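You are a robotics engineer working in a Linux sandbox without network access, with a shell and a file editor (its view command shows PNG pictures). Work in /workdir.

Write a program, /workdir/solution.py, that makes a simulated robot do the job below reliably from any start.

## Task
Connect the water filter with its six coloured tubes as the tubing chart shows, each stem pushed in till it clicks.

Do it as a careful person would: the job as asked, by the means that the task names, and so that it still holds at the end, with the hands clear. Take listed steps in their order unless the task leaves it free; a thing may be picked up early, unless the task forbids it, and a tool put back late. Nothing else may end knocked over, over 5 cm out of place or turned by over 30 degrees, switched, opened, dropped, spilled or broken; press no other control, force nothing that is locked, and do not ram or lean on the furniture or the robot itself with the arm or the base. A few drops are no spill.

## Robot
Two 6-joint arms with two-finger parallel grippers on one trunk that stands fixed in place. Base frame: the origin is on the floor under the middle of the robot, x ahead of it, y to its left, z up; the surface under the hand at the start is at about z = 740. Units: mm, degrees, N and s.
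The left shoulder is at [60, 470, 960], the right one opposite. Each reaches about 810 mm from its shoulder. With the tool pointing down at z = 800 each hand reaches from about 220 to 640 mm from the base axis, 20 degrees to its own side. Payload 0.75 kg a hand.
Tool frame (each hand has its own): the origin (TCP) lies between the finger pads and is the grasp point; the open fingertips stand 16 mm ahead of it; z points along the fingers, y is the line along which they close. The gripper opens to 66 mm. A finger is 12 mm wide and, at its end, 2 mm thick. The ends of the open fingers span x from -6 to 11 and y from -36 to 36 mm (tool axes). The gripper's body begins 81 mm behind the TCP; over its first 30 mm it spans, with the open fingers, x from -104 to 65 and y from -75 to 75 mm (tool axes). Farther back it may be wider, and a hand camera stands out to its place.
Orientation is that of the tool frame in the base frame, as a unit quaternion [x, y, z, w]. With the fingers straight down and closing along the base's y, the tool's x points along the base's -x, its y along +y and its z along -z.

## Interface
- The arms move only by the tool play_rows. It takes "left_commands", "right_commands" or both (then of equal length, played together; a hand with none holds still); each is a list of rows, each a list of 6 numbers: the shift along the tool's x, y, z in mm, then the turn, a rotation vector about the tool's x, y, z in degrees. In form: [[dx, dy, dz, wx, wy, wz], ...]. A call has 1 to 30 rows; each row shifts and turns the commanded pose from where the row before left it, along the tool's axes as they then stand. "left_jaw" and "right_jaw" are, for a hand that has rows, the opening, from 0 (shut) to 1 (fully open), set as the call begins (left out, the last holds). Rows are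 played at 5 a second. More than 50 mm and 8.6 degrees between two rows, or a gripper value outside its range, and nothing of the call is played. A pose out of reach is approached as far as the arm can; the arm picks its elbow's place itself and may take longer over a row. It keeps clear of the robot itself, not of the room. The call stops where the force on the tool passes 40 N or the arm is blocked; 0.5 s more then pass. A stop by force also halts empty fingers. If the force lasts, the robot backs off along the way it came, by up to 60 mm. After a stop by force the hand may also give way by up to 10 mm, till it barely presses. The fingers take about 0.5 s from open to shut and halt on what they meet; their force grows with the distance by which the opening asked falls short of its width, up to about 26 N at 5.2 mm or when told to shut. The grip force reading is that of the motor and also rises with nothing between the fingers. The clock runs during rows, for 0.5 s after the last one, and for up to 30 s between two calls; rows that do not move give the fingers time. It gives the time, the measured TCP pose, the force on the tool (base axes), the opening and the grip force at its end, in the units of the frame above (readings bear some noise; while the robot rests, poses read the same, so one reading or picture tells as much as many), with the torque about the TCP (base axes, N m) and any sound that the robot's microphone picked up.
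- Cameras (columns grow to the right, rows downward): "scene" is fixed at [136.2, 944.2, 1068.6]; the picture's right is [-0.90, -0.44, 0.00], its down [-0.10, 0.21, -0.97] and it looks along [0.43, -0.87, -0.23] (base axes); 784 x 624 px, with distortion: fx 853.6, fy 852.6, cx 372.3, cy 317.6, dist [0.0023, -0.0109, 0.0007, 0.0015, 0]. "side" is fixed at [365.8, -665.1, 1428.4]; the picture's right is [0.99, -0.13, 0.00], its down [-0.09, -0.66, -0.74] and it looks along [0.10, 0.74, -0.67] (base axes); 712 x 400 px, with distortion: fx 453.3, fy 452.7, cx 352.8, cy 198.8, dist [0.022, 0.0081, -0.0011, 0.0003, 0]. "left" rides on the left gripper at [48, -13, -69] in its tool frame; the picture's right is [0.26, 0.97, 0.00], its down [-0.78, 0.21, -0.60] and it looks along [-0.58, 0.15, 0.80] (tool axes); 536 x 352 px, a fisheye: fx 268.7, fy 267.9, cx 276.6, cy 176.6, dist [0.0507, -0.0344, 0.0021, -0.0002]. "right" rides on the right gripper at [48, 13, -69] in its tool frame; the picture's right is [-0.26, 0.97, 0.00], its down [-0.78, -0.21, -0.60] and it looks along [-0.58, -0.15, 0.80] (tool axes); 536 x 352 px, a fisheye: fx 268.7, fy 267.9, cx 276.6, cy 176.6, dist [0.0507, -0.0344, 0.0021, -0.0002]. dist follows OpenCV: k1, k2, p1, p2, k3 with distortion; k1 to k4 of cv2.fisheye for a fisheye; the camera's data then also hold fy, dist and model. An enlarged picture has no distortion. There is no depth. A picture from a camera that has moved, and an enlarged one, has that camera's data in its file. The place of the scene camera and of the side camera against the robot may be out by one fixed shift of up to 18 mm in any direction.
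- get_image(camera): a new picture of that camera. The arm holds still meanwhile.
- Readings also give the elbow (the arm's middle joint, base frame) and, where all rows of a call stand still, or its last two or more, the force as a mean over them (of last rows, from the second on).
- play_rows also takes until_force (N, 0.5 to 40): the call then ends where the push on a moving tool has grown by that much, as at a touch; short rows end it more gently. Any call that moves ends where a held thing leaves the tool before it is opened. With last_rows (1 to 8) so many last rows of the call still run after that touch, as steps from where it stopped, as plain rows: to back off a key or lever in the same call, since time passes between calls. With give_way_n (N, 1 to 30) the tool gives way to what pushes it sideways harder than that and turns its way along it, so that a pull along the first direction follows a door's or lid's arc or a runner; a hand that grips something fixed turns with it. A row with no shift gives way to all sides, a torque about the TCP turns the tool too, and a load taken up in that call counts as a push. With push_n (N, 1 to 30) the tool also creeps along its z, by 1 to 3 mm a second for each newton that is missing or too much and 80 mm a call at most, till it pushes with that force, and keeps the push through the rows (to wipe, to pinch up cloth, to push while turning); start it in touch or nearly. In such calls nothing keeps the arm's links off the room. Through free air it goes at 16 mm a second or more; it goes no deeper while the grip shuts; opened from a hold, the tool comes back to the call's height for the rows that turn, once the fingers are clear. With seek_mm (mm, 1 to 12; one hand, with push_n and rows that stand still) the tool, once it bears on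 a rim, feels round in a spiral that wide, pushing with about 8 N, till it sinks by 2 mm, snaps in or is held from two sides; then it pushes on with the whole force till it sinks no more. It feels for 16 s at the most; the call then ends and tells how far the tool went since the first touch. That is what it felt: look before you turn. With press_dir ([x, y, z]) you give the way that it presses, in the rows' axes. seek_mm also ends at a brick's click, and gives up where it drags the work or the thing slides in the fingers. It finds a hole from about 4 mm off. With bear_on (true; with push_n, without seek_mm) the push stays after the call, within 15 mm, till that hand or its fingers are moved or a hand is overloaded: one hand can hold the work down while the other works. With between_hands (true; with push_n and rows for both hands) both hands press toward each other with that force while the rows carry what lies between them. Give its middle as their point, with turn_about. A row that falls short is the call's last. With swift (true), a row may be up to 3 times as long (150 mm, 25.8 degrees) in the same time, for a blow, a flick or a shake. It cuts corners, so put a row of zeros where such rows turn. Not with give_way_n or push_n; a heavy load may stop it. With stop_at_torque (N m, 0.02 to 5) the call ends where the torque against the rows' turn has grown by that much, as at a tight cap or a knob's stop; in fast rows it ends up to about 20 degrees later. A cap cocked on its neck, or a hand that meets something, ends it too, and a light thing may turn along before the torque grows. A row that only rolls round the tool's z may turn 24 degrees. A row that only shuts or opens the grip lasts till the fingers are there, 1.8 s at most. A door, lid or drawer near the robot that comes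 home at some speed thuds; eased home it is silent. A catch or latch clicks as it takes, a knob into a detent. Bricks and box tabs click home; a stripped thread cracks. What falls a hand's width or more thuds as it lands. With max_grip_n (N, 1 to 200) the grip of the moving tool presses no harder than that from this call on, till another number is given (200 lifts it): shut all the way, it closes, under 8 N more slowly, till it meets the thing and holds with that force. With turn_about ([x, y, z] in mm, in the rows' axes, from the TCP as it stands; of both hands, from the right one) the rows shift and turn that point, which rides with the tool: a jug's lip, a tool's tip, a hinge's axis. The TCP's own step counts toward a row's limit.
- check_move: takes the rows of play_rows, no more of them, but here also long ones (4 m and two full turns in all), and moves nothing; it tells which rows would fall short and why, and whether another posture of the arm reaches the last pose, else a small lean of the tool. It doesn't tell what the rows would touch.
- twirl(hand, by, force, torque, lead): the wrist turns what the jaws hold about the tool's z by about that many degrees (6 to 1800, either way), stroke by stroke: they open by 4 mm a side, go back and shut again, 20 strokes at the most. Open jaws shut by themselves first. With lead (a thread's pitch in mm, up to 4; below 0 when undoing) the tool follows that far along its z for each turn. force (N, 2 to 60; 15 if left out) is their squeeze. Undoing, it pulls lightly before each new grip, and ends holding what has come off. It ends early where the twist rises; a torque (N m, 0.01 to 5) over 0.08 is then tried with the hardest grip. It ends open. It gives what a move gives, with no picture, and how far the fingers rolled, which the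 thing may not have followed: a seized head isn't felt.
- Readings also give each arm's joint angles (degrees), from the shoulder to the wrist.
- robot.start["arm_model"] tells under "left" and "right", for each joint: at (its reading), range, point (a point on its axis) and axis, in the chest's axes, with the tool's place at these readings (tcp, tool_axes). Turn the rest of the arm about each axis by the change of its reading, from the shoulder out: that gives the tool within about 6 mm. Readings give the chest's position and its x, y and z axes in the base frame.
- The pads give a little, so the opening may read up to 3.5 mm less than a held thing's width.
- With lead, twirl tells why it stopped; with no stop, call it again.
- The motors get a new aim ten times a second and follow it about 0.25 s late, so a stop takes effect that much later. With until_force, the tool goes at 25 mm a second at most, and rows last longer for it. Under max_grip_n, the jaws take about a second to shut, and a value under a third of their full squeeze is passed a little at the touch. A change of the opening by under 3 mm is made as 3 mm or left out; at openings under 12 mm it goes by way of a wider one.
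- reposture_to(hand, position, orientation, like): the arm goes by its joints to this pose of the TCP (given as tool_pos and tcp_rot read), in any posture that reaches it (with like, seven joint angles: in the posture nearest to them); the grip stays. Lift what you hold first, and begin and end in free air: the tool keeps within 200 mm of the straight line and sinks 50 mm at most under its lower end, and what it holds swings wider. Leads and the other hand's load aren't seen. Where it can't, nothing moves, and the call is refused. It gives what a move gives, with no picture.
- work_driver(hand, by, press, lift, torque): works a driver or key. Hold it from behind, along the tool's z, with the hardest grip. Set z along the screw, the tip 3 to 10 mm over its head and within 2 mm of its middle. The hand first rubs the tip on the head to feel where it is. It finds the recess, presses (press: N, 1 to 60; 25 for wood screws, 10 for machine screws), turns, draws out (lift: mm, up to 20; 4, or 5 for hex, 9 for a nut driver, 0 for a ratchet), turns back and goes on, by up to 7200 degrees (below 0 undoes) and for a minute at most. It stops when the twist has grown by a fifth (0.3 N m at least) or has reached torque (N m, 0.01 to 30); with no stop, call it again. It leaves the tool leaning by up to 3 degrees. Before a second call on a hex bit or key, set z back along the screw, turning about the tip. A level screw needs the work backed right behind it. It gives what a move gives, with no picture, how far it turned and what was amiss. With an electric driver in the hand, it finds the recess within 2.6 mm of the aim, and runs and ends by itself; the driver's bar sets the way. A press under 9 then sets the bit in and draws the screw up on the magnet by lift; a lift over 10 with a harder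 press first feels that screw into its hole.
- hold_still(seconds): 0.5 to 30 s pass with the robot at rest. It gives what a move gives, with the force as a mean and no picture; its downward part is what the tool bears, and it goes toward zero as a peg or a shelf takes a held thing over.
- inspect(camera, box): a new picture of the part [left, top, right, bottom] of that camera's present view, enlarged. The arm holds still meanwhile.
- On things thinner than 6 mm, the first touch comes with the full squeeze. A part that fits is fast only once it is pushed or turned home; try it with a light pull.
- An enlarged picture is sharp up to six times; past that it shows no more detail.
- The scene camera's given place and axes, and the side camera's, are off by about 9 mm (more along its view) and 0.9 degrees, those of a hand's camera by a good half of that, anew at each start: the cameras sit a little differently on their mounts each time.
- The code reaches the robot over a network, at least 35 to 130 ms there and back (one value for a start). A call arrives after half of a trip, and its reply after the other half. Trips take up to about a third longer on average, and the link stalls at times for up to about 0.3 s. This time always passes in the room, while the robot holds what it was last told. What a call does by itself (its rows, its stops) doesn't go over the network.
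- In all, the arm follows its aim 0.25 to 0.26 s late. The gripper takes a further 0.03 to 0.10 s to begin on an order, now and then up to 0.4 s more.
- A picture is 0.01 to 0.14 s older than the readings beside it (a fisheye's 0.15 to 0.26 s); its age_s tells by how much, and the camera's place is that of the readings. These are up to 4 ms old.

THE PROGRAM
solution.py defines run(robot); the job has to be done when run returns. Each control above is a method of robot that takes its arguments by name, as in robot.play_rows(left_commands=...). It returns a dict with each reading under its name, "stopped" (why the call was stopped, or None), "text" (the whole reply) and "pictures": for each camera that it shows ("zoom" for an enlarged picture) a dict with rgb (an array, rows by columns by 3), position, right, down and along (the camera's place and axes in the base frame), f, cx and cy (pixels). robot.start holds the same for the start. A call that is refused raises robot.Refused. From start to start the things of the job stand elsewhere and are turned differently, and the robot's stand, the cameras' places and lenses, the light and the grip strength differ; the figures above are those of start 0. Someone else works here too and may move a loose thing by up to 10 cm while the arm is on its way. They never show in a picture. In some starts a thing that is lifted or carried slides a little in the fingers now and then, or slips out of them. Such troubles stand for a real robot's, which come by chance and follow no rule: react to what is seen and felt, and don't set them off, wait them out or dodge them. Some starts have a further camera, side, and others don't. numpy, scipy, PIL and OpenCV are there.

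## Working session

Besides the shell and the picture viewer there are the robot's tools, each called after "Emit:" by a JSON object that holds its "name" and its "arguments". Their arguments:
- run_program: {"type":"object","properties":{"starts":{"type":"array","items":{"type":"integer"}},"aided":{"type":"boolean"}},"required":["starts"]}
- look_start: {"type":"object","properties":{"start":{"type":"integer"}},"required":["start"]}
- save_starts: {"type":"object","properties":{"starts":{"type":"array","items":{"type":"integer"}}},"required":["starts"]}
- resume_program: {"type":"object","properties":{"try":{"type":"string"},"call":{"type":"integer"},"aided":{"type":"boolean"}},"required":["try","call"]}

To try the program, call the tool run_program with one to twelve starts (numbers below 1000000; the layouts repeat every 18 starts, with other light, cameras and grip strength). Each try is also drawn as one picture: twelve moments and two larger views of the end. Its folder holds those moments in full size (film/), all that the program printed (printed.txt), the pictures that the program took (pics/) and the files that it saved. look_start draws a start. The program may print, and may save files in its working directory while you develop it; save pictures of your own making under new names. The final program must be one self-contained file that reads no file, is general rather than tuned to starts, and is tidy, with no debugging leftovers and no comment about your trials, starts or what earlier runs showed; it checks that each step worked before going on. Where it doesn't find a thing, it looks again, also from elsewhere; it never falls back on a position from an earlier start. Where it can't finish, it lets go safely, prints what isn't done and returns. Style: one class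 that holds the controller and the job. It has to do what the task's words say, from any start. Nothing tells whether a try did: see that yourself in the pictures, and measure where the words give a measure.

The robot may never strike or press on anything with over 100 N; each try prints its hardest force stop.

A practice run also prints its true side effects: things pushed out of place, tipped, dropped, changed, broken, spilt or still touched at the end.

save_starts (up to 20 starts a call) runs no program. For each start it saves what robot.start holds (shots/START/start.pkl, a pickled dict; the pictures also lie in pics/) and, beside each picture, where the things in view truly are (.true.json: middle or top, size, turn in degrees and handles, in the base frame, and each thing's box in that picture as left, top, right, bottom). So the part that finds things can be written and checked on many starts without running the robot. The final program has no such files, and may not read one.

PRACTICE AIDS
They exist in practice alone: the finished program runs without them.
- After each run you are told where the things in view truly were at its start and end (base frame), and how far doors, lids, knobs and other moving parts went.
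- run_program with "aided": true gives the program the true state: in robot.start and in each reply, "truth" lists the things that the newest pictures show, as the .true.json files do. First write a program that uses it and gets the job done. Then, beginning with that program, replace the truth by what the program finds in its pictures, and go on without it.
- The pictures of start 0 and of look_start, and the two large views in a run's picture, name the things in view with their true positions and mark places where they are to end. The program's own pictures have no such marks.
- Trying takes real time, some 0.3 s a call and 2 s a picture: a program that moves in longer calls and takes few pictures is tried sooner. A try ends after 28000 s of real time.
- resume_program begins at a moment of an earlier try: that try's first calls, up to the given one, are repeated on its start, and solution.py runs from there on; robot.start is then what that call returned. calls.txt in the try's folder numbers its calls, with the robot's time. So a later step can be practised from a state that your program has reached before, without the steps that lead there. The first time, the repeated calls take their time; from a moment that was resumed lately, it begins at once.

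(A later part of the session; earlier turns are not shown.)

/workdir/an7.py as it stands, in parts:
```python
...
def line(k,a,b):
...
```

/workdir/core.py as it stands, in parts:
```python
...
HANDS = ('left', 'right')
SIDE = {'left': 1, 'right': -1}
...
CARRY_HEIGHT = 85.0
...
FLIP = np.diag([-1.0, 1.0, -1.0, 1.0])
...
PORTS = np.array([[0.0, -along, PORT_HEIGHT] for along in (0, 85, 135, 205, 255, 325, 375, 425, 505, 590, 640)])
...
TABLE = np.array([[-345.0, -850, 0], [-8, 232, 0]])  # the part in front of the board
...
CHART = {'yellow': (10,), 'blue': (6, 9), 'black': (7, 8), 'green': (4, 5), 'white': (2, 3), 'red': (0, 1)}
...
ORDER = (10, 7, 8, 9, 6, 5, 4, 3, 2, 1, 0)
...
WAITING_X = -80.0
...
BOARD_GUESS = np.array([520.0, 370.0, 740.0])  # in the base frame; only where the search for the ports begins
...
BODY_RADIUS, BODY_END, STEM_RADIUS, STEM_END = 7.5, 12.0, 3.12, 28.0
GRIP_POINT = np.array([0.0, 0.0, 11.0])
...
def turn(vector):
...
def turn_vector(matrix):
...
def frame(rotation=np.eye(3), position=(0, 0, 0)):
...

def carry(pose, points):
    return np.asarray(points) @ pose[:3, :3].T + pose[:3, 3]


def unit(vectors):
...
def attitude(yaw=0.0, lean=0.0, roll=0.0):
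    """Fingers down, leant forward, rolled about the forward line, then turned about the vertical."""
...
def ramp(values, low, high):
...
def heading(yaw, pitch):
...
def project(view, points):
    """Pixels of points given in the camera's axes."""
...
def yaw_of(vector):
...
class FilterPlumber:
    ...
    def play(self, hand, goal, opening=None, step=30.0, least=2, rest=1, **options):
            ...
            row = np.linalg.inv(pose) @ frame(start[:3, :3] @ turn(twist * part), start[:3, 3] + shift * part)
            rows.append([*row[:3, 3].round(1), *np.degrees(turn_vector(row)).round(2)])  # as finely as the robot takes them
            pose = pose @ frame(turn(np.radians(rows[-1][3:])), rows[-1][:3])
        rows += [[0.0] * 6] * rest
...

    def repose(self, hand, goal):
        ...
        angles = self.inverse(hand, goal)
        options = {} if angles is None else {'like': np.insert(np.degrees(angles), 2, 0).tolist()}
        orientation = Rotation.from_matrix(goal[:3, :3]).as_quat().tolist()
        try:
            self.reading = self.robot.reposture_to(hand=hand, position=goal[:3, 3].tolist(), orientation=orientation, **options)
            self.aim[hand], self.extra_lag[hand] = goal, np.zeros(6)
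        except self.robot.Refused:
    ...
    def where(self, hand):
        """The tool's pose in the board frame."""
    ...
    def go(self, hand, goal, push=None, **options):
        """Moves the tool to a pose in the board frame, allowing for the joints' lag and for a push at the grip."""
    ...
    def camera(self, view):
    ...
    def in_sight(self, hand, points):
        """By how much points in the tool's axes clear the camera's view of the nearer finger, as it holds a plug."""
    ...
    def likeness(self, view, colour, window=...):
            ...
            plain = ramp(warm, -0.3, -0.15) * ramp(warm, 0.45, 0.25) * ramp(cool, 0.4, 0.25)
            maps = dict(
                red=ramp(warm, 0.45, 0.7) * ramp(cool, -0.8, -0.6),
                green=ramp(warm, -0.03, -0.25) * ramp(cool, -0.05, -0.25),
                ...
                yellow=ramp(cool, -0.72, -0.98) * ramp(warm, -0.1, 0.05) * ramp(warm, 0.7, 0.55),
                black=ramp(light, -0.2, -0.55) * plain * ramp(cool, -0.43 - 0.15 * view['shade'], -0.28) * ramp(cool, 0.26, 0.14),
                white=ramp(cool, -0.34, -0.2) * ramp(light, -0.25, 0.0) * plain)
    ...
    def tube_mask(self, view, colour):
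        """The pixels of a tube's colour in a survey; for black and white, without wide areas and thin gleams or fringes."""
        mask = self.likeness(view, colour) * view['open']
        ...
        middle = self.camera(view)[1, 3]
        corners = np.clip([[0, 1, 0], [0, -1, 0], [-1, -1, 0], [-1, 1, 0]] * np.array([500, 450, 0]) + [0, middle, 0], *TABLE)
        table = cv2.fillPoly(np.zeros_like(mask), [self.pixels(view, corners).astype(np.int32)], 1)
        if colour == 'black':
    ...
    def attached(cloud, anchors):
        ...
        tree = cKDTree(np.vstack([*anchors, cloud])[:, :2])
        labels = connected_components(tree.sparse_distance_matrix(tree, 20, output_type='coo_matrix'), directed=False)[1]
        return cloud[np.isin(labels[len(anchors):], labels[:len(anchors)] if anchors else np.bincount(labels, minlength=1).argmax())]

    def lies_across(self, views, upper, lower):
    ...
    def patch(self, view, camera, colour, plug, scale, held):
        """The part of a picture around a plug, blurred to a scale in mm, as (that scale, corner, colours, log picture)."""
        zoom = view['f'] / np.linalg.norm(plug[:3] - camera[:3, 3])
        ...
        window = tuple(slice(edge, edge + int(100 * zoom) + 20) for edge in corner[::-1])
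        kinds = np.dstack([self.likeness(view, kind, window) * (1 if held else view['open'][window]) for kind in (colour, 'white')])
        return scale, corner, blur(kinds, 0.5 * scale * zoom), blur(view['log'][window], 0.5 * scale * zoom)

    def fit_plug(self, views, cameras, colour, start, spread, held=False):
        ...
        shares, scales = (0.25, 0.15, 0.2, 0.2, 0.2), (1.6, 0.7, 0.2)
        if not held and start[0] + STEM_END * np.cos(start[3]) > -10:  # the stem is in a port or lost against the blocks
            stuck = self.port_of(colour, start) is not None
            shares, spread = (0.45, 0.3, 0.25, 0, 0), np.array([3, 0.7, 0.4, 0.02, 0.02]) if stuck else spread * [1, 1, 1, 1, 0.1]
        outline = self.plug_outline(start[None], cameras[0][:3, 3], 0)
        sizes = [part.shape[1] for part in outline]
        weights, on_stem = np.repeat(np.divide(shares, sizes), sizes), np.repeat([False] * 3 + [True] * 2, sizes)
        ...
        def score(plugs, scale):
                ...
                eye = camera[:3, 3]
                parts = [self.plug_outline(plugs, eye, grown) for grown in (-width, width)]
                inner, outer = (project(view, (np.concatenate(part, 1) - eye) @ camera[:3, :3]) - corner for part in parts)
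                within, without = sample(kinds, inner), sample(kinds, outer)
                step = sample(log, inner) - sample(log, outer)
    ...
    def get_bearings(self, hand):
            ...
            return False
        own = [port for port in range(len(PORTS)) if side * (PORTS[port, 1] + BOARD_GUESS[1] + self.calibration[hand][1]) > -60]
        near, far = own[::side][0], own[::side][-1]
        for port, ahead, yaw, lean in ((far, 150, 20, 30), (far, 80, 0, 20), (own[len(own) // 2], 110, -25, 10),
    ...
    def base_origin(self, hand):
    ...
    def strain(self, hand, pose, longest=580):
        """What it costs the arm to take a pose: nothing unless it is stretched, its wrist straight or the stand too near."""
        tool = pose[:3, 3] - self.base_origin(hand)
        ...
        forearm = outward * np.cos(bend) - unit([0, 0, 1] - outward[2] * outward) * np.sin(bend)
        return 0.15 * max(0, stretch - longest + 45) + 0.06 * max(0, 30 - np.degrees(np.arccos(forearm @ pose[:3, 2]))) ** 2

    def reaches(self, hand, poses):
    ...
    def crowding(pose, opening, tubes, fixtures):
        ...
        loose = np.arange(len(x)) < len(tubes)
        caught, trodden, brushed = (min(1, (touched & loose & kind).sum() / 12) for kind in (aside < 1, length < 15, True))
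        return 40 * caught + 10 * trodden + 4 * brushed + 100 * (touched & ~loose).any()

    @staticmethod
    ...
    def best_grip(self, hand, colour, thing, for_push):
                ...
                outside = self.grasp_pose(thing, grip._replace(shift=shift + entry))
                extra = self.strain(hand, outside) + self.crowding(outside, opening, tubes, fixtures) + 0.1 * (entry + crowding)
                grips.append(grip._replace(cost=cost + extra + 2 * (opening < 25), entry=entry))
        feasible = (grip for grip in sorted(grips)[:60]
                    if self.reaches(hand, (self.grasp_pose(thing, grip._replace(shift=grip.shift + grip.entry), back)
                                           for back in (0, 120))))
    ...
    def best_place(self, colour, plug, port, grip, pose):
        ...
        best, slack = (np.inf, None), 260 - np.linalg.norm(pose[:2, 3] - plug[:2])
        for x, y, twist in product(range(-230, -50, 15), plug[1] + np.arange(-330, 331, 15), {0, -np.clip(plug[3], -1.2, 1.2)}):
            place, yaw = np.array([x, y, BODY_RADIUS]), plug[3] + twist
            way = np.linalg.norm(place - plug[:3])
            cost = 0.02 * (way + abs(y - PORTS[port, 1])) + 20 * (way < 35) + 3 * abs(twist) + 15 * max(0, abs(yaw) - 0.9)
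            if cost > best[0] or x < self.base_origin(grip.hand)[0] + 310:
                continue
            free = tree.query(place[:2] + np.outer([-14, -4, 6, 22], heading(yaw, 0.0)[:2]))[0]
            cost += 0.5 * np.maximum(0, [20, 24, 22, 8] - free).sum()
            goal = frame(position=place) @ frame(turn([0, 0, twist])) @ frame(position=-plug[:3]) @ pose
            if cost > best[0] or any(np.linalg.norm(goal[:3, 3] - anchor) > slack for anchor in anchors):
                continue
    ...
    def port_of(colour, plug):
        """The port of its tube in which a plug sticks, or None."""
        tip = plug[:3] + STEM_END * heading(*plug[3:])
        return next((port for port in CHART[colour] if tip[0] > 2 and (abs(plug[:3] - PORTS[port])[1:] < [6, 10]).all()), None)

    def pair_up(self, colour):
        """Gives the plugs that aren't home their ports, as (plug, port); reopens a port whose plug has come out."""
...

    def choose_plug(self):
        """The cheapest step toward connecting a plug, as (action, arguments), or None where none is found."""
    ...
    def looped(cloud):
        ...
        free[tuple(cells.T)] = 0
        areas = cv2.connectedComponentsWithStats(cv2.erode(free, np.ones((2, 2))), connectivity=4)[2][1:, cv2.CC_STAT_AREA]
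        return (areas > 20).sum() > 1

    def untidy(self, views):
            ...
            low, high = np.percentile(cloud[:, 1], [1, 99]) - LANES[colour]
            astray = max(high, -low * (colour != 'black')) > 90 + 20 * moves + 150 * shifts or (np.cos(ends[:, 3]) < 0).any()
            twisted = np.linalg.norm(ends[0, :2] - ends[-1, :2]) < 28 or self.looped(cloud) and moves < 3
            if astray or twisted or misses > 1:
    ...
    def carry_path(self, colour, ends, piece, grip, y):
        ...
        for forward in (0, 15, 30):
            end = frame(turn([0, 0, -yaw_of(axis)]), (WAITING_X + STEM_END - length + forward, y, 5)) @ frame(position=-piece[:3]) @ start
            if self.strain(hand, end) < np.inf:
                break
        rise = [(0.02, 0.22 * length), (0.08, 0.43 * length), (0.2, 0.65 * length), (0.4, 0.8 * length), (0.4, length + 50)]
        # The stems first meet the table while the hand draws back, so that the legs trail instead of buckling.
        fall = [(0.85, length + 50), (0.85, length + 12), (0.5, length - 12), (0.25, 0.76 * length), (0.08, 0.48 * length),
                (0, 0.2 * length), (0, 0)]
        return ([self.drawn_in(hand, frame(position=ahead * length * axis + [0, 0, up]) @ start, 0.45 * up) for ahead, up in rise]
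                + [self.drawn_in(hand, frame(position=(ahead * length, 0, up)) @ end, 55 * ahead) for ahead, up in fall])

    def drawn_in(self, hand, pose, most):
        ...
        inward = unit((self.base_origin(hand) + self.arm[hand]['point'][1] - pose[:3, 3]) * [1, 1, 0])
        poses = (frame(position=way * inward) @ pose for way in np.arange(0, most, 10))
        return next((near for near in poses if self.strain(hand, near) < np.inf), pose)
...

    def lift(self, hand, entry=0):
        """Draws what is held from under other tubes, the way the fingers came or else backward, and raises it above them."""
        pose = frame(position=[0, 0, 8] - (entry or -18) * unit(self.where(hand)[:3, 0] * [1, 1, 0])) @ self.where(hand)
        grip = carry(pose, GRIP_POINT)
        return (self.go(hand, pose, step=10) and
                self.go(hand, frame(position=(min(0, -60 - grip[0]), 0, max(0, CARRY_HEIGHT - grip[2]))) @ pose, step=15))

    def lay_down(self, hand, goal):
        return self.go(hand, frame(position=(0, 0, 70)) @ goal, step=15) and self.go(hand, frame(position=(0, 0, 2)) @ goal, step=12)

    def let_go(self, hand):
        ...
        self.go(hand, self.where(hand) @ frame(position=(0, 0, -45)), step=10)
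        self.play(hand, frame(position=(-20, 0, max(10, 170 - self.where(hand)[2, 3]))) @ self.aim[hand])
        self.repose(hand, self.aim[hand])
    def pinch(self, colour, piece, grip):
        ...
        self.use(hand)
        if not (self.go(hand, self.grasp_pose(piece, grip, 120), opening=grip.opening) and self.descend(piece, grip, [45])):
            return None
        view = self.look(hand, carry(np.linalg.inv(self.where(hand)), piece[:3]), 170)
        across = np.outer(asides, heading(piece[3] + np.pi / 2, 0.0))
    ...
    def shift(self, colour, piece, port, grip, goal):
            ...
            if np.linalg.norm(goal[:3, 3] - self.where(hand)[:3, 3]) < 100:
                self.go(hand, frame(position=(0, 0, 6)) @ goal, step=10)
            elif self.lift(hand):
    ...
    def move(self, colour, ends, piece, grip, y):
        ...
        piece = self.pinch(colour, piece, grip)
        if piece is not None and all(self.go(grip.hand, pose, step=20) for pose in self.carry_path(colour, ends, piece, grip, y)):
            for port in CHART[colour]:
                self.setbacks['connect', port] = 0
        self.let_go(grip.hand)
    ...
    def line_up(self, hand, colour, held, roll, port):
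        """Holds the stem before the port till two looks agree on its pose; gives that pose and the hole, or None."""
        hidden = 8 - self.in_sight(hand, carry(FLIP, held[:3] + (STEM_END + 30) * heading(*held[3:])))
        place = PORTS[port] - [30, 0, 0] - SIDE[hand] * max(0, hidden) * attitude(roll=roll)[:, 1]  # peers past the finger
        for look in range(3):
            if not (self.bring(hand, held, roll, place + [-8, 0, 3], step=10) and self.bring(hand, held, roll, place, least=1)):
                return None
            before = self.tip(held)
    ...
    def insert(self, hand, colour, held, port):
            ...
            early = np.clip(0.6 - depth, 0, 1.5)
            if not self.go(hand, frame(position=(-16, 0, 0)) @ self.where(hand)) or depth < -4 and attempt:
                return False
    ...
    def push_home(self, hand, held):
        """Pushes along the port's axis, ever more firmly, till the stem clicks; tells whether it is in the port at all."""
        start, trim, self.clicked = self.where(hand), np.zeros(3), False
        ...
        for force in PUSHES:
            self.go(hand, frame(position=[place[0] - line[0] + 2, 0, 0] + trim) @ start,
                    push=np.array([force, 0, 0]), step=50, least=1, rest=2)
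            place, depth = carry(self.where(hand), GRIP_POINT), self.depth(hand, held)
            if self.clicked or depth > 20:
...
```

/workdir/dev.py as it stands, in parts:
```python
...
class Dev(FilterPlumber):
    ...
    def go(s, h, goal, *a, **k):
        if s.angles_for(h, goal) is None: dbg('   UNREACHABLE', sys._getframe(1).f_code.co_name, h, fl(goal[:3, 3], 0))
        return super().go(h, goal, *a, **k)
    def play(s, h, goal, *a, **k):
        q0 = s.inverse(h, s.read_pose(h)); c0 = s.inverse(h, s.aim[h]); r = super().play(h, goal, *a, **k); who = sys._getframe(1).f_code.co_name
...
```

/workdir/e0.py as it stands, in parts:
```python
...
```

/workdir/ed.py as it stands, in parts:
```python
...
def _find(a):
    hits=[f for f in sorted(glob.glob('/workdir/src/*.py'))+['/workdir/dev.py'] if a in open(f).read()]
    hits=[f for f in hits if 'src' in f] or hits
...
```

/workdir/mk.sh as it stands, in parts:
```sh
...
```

```bash
cd /workdir && cat > e_.py <<'E'
from ed import *
sub("""            rows.append([*row[:3, 3].round(1), *np.degrees(turn_vector(row)).round(2)])  # as finely as the robot takes them
""","""            rows.append([*row[:3, 3].round(1), *np.degrees(turn_vector(row)).round(2)])  # as the robot rounds them
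""")
sub("""        options = {} if angles is None else {'like': np.insert(np.degrees(angles), 2, 0).tolist()}
        orientation = Rotation.from_matrix(goal[:3, :3]).as_quat().tolist()
        try:
            self.reading = self.robot.reposture_to(hand=hand, position=goal[:3, 3].tolist(), orientation=orientation, **options)
""","""        options = {} if angles is None else {'like': np.insert(np.degrees(angles), 2, 0).tolist()}
        position, orientation = goal[:3, 3].tolist(), Rotation.from_matrix(goal[:3, :3]).as_quat().tolist()
        try:
            self.reading = self.robot.reposture_to(hand=hand, position=position, orientation=orientation, **options)
""")
sub("""            maps = dict(
""","""            grey = ramp(cool, -0.43 - 0.15 * view['shade'], -0.28) * ramp(cool, 0.26, 0.14)
            maps = dict(
""")
sub("""plain * ramp(cool, -0.43 - 0.15 * view['shade'], -0.28) * ramp(cool, 0.26, 0.14),""","plain * grey,")
sub('''"""The pixels of a tube's colour in a survey; for black and white, without wide areas and thin gleams or fringes."""''',
    '''"""The pixels of a tube's colour in a survey; for black and white, without wide areas, gleams and fringes."""''')
sub("""        corners = np.clip([[0, 1, 0], [0, -1, 0], [-1, -1, 0], [-1, 1, 0]] * np.array([500, 450, 0]) + [0, middle, 0], *TABLE)
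""","""        corners = np.clip([(x, middle + y, 0) for x, y in ((0, 450), (0, -450), (-500, -450), (-500, 450))], *TABLE)
""")
sub("""        labels = connected_components(tree.sparse_distance_matrix(tree, 20, output_type='coo_matrix'), directed=False)[1]
        return cloud[np.isin(labels[len(anchors):], labels[:len(anchors)] if anchors else np.bincount(labels, minlength=1).argmax())]
""","""        links = tree.sparse_distance_matrix(tree, 20, output_type='coo_matrix')
        labels = connected_components(links, directed=False)[1]
        kept = labels[:len(anchors)] if anchors else np.bincount(labels, minlength=1).argmax()
        return cloud[np.isin(labels[len(anchors):], kept)]
""")
sub('''"""The part of a picture around a plug, blurred to a scale in mm, as (that scale, corner, colours, log picture)."""''',
    '''"""The part of a picture around a plug, blurred to a scale in mm, as (scale, corner, colours, log picture)."""''')
sub("""        kinds = np.dstack([self.likeness(view, kind, window) * (1 if held else view['open'][window]) for kind in (colour, 'white')])
""","""        shown = 1 if held else view['open'][window]
        kinds = np.dstack([self.likeness(view, kind, window) * shown for kind in (colour, 'white')])
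""")
sub("""        if not held and start[0] + STEM_END * np.cos(start[3]) > -10:  # the stem is in a port or lost against the blocks
            stuck = self.port_of(colour, start) is not None
            shares, spread = (0.45, 0.3, 0.25, 0, 0), np.array([3, 0.7, 0.4, 0.02, 0.02]) if stuck else spread * [1, 1, 1, 1, 0.1]
""","""        if not held and start[0] + STEM_END * np.cos(start[3]) > -10:
            # The stem is in a port or lost against the blocks.
            stuck, shares = self.port_of(colour, start) is not None, (0.45, 0.3, 0.25, 0, 0)
            spread = np.array([3, 0.7, 0.4, 0.02, 0.02]) if stuck else spread * [1, 1, 1, 1, 0.1]
""")
sub("""                parts = [self.plug_outline(plugs, eye, grown) for grown in (-width, width)]
                inner, outer = (project(view, (np.concatenate(part, 1) - eye) @ camera[:3, :3]) - corner for part in parts)
""","""                rims = (np.concatenate(self.plug_outline(plugs, eye, grown), 1) for grown in (-width, width))
                inner, outer = (project(view, (rim - eye) @ camera[:3, :3]) - corner for rim in rims)
""")
sub("""        own = [port for port in range(len(PORTS)) if side * (PORTS[port, 1] + BOARD_GUESS[1] + self.calibration[hand][1]) > -60]
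""","""        own = np.flatnonzero(side * (PORTS[:, 1] - self.base_origin(hand)[1]) > -60)
""")
sub('''"""What it costs the arm to take a pose: nothing unless it is stretched, its wrist straight or the stand too near."""''',
    '''"""What a pose costs the arm: nothing unless it is stretched, its wrist straight or the stand too near."""''')
sub("""        return 0.15 * max(0, stretch - longest + 45) + 0.06 * max(0, 30 - np.degrees(np.arccos(forearm @ pose[:3, 2]))) ** 2
""","""        wrist_bend = np.degrees(np.arccos(forearm @ pose[:3, 2]))
        return 0.15 * max(0, stretch - longest + 45) + 0.06 * max(0, 30 - wrist_bend) ** 2
""")
sub("""        caught, trodden, brushed = (min(1, (touched & loose & kind).sum() / 12) for kind in (aside < 1, length < 15, True))
""","""        caught, trodden, brushed = (min(1, (touched & loose & kind).sum() / 12)
                                    for kind in (aside < 1, length < 15, True))
""")
sub("""                extra = self.strain(hand, outside) + self.crowding(outside, opening, tubes, fixtures) + 0.1 * (entry + crowding)
                grips.append(grip._replace(cost=cost + extra + 2 * (opening < 25), entry=entry))
""","""                extra = self.strain(hand, outside) + self.crowding(outside, opening, tubes, fixtures)
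                extra += 0.1 * (entry + crowding) + 2 * (opening < 25)
                grips.append(grip._replace(cost=cost + extra, entry=entry))
""")
sub("""        for x, y, twist in product(range(-230, -50, 15), plug[1] + np.arange(-330, 331, 15), {0, -np.clip(plug[3], -1.2, 1.2)}):
""","""        twists = {0, -np.clip(plug[3], -1.2, 1.2)}
        for x, y, twist in product(range(-230, -50, 15), plug[1] + np.arange(-330, 331, 15), twists):
""")
sub("""            cost = 0.02 * (way + abs(y - PORTS[port, 1])) + 20 * (way < 35) + 3 * abs(twist) + 15 * max(0, abs(yaw) - 0.9)
""","""            cost = 0.02 * (way + abs(y - PORTS[port, 1])) + 20 * (way < 35)
            cost += 3 * abs(twist) + 15 * max(0, abs(yaw) - 0.9)
""")
sub("""        tip = plug[:3] + STEM_END * heading(*plug[3:])
        return next((port for port in CHART[colour] if tip[0] > 2 and (abs(plug[:3] - PORTS[port])[1:] < [6, 10]).all()), None)
""","""        tip = plug[:3] + STEM_END * heading(*plug[3:])
        in_line = (port for port in CHART[colour] if (abs(plug[:3] - PORTS[port])[1:] < [6, 10]).all())
        return next(in_line, None) if tip[0] > 2 else None
""")
meth('choose_plug','''    def best_shift(self, colour, plug, port, limit):
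        """The cheapest way under a limit to move a plug by its tube, as (cost, arguments of that shift)."""
        holds = [(self.best_grip(hand, colour, piece, False), 1.5 * k, piece)
                 for k, piece in enumerate(self.tube_behind(colour, plug)) for hand in HANDS]
        best = limit, None
        for grip, distance, piece in sorted(holds, key=lambda hold: hold[0].cost + hold[1])[:3]:
            if grip.cost < best[0]:
                price, goal = self.best_place(colour, plug, port, grip, self.grasp_pose(piece, grip))
                if grip.cost + distance + price < best[0]:
                    best = grip.cost + distance + price, (colour, piece, port, grip, goal)
        return best

    def choose_plug(self):
        """The cheapest step toward connecting a plug, as (action, arguments), or None where none is found."""
        best = np.inf, None
        for colour in CHART:
            for plug, port in self.pair_up(colour):
                stuck = self.port_of(colour, plug) is not None
                base = 40 * ORDER.index(port) - 100 * stuck
                for hand in HANDS:
                    cost = base + 15 * self.setbacks['connect', port] + 150 * max(0, abs(plug[3]) - 2.1)
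                    if cost < best[0]:
                        grip = self.best_grip(hand, colour, plug, True)
                        cost += grip.cost + self.best_push(hand, colour, port, grip.lean)[0]
                        if cost < best[0]:
                            best = cost, (self.connect, (colour, plug, port, grip))
                # A tube with one end home tends to spring back from where it is put.
                cost = base + (25 if self.seated.isdisjoint(CHART[colour]) else 50) + 15 * self.setbacks['shift', port]
                if cost < best[0] and not stuck:
                    price, arguments = self.best_shift(colour, plug, port, best[0] - cost)
                    if arguments is not None:
                        best = cost + price, (self.shift, arguments)
        return best[1]
''')
sub("""        areas = cv2.connectedComponentsWithStats(cv2.erode(free, np.ones((2, 2))), connectivity=4)[2][1:, cv2.CC_STAT_AREA]
        return (areas > 20).sum() > 1
""","""        regions = cv2.connectedComponentsWithStats(cv2.erode(free, np.ones((2, 2))), connectivity=4)[2]
        return (regions[1:, cv2.CC_STAT_AREA] > 20).sum() > 1
""")
sub("""            astray = max(high, -low * (colour != 'black')) > 90 + 20 * moves + 150 * shifts or (np.cos(ends[:, 3]) < 0).any()
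""","""            leeway = 90 + 20 * moves + 150 * shifts
            astray = max(high, -low * (colour != 'black')) > leeway or (np.cos(ends[:, 3]) < 0).any()
""")
sub("""            end = frame(turn([0, 0, -yaw_of(axis)]), (WAITING_X + STEM_END - length + forward, y, 5)) @ frame(position=-piece[:3]) @ start
""","""            place = (WAITING_X + STEM_END - length + forward, y, 5)
            end = frame(turn([0, 0, -yaw_of(axis)]), place) @ moved(start, -piece[:3])
""")
sub("""        rise = [(0.02, 0.22 * length), (0.08, 0.43 * length), (0.2, 0.65 * length), (0.4, 0.8 * length), (0.4, length + 50)]
""","""        rise = [(0.02, 0.22 * length), (0.08, 0.43 * length), (0.2, 0.65 * length), (0.4, 0.8 * length),
                (0.4, length + 50)]
""")
sub("""        fall = [(0.85, length + 50), (0.85, length + 12), (0.5, length - 12), (0.25, 0.76 * length), (0.08, 0.48 * length),
                (0, 0.2 * length), (0, 0)]
        return ([self.drawn_in(hand, frame(position=ahead * length * axis + [0, 0, up]) @ start, 0.45 * up) for ahead, up in rise]
                + [self.drawn_in(hand, frame(position=(ahead * length, 0, up)) @ end, 55 * ahead) for ahead, up in fall])
""","""        fall = [(0.85, length + 50), (0.85, length + 12), (0.5, length - 12), (0.25, 0.76 * length),
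                (0.08, 0.48 * length), (0, 0.2 * length), (0, 0)]
        return ([self.drawn_in(hand, moved(start, ahead * length * axis + [0, 0, up]), 0.45 * up) for ahead, up in rise]
                + [self.drawn_in(hand, moved(end, (ahead * length, 0, up)), 55 * ahead) for ahead, up in fall])
""")
sub("""def carry(pose, points):""","""def moved(pose, shift):
    return frame(position=shift) @ pose


def carry(pose, points):""")
sub("""        poses = (frame(position=way * inward) @ pose for way""","""        poses = (moved(pose, way * inward) for way""")
sub("""            goal = frame(position=place) @ frame(turn([0, 0, twist])) @ frame(position=-plug[:3]) @ pose
""","""            goal = frame(turn([0, 0, twist]), place) @ moved(pose, -plug[:3])
""")
meth('lift','''    def lift(self, hand, entry=0):
        """Draws what is held from under other tubes, the way the fingers came or else backward, and raises it."""
        pose = moved(self.where(hand), [0, 0, 8] - (entry or -18) * unit(self.where(hand)[:3, 0] * [1, 1, 0]))
        x, _, z = carry(pose, GRIP_POINT)
        raised = moved(pose, (min(0, -60 - x), 0, max(0, CARRY_HEIGHT - z)))
        return self.go(hand, pose, step=10) and self.go(hand, raised, step=15)
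''')
sub("""self.go(hand, frame(position=(0, 0, 70)) @ goal, step=15) and self.go(hand, frame(position=(0, 0, 2)) @ goal, step=12)""",
    """self.go(hand, moved(goal, (0, 0, 70)), step=15) and self.go(hand, moved(goal, (0, 0, 2)), step=12)""")
sub("""frame(position=(-20, 0, max(10, 170 - self.where(hand)[2, 3]))) @ self.aim[hand]""","""moved(self.aim[hand], (-20, 0, max(10, 170 - self.where(hand)[2, 3])))""")
sub("""        if not (self.go(hand, self.grasp_pose(piece, grip, 120), opening=grip.opening) and self.descend(piece, grip, [45])):
""","""        if not (self.go(hand, self.grasp_pose(piece, grip, 120), opening=grip.opening)
                and self.descend(piece, grip, [45])):
""")
sub("""frame(position=(0, 0, 6)) @ goal""","""moved(goal, (0, 0, 6))""")
sub("""        if piece is not None and all(self.go(grip.hand, pose, step=20) for pose in self.carry_path(colour, ends, piece, grip, y)):
""","""        if piece is not None and all(self.go(grip.hand, pose, step=20)
                                     for pose in self.carry_path(colour, ends, piece, grip, y)):
""")
sub("""        hidden = 8 - self.in_sight(hand, carry(FLIP, held[:3] + (STEM_END + 30) * heading(*held[3:])))
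        place = PORTS[port] - [30, 0, 0] - SIDE[hand] * max(0, hidden) * attitude(roll=roll)[:, 1]  # peers past the finger
        for look in range(3):
            if not (self.bring(hand, held, roll, place + [-8, 0, 3], step=10) and self.bring(hand, held, roll, place, least=1)):
""","""        # Where the nearer finger would hide the port, the hand stands aside to peer past it.
        hidden = 8 - self.in_sight(hand, carry(FLIP, held[:3] + (STEM_END + 30) * heading(*held[3:])))
        place = PORTS[port] - [30, 0, 0] - SIDE[hand] * max(0, hidden) * attitude(roll=roll)[:, 1]
        for look in range(3):
            if not (self.bring(hand, held, roll, place + [-8, 0, 3], step=10)
                    and self.bring(hand, held, roll, place, least=1)):
""")
sub('''"""Pushes along the port's axis, ever more firmly, till the stem clicks; tells whether it is in the port at all."""''',
    '''"""Pushes along the port's axis, ever more firmly, till the stem clicks; tells whether it is in at all."""''')
sub("""frame(position=(-16, 0, 0)) @ self.where(hand)""","""moved(self.where(hand), (-16, 0, 0))""")
sub("""            self.go(hand, frame(position=[place[0] - line[0] + 2, 0, 0] + trim) @ start,
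                    push=np.array([force, 0, 0]), step=50, least=1, rest=2)
""","""            goal = moved(start, [place[0] - line[0] + 2, 0, 0] + trim)
            self.go(hand, goal, push=np.array([force, 0, 0]), step=50, least=1, rest=2)
""")
E
python3 e_.py; python3 - <<'E'
s=open('/workdir/dev.py').read()
s=s.replace("""        return super().go(h, goal, *a, **k)
""","""        r = super().go(h, goal, *a, **k); f = sys._getframe(1)
        if f.f_code.co_name == 'push_home': L = f.f_locals; s.trace(h, L['held'], None, L['force'], carry(s.where(h), GRIP_POINT) - L['line'])
        elif f.f_code.co_name == 'bring' and f.f_back.f_code.co_name == 'insert' and 'gap' in f.f_back.f_locals: L = f.f_back.f_locals; s.trace(h, L['held'], None, L['gap'])
        return r
""")
open('/workdir/dev.py','w').write(s)
E
./mk.sh e0.py; awk 'length>120 {print FILENAME":"FNR": "$0}' src/*.py; grep -n "frame(position" core.py; python3 - <<'E'
import ast,re
src=open('/workdir/core.py').read(); t=ast.parse(src)
names=[n.name for n in ast.walk(t) if isinstance(n,ast.FunctionDef)]+[x.id for n in t.body if isinstance(n,ast.Assign) for y in n.targets for x in ast.walk(y) if isinstance(x,ast.Name)]+['Counter','namedtuple','product','least_squares','connected_components','cKDTree','Rotation']
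print([n for n in names if len(re.findall(r'\b'+n+r'\b',src))<2])
E
cat t29.py | head -30
```

```text
91:    return frame(position=shift) @ pose
1148:        self.go(hand, self.where(hand) @ frame(position=(0, 0, -45)), step=10)
['__init__']
# simulate the sorting on logged back-row surveys
from off import *
import sys
def perceive(j,views):
    for colour, ports in CHART.items():
        j.tubes[colour] = j.trace_tube(views, colour); j.plugs[colour] = j.find_plugs(views, colour)
        anchors = [plug[:3] for _, plug in j.plugs[colour][:len(ports)]] + [PORTS[port] - [35, 0, 0] for port in j.seated.intersection(ports)]
        if anchors: j.tubes[colour] = j.attached(j.tubes[colour], anchors)
if __name__=='__main__':
  for r in sys.argv[1:]:
    j,V=load(glob.glob(f'runs/02[78]_start{r}')[0]); views=setup(j,V,V.D['steps'][1]['views']); j.find_tubes(views)
    B={c:j.beneath(views,c) for c in CHART}; j.beneath=lambda v,c:B[c]; out=[]; t=time.time()
    for k in range(10):
        st=j.choose_move(views)
        if not st: break
        c,ends,piece,g,y=st[1]; out.append(f'{c}>{y}({g.hand[0]}{g.lean},{g.roll} c{g.cost:.0f})'); j.setbacks['move',c]+=1; B[c]=[]
        for o in B: B[o]=[x for x in B[o] if x!=c]
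        L=185 if c=='blue' else 155; a=np.linspace(0,np.pi,40); x=np.arange(-80-L+34,-68,1.5)
        U=np.vstack([np.c_[x,0*x+34],np.c_[x,0*x-34],np.c_[-80-L+34-34*np.sin(a),34*np.cos(a)]]); U=np.vstack([U+d for d in ((0,0),(2,2),(-2,-2),(2,-2))])
        j.tubes[c]=np.c_[U+[0,y],0*U[:,0]+5]; j.plugs[c]=[(1,np.array([-80,y+s*34,7.5,0,0.])) for s in (1,-1)]
    print(r,f'{time.time()-t:.0f}s',' '.join(out),'LEFT',list(j.untidy(views)),flush=True)
```

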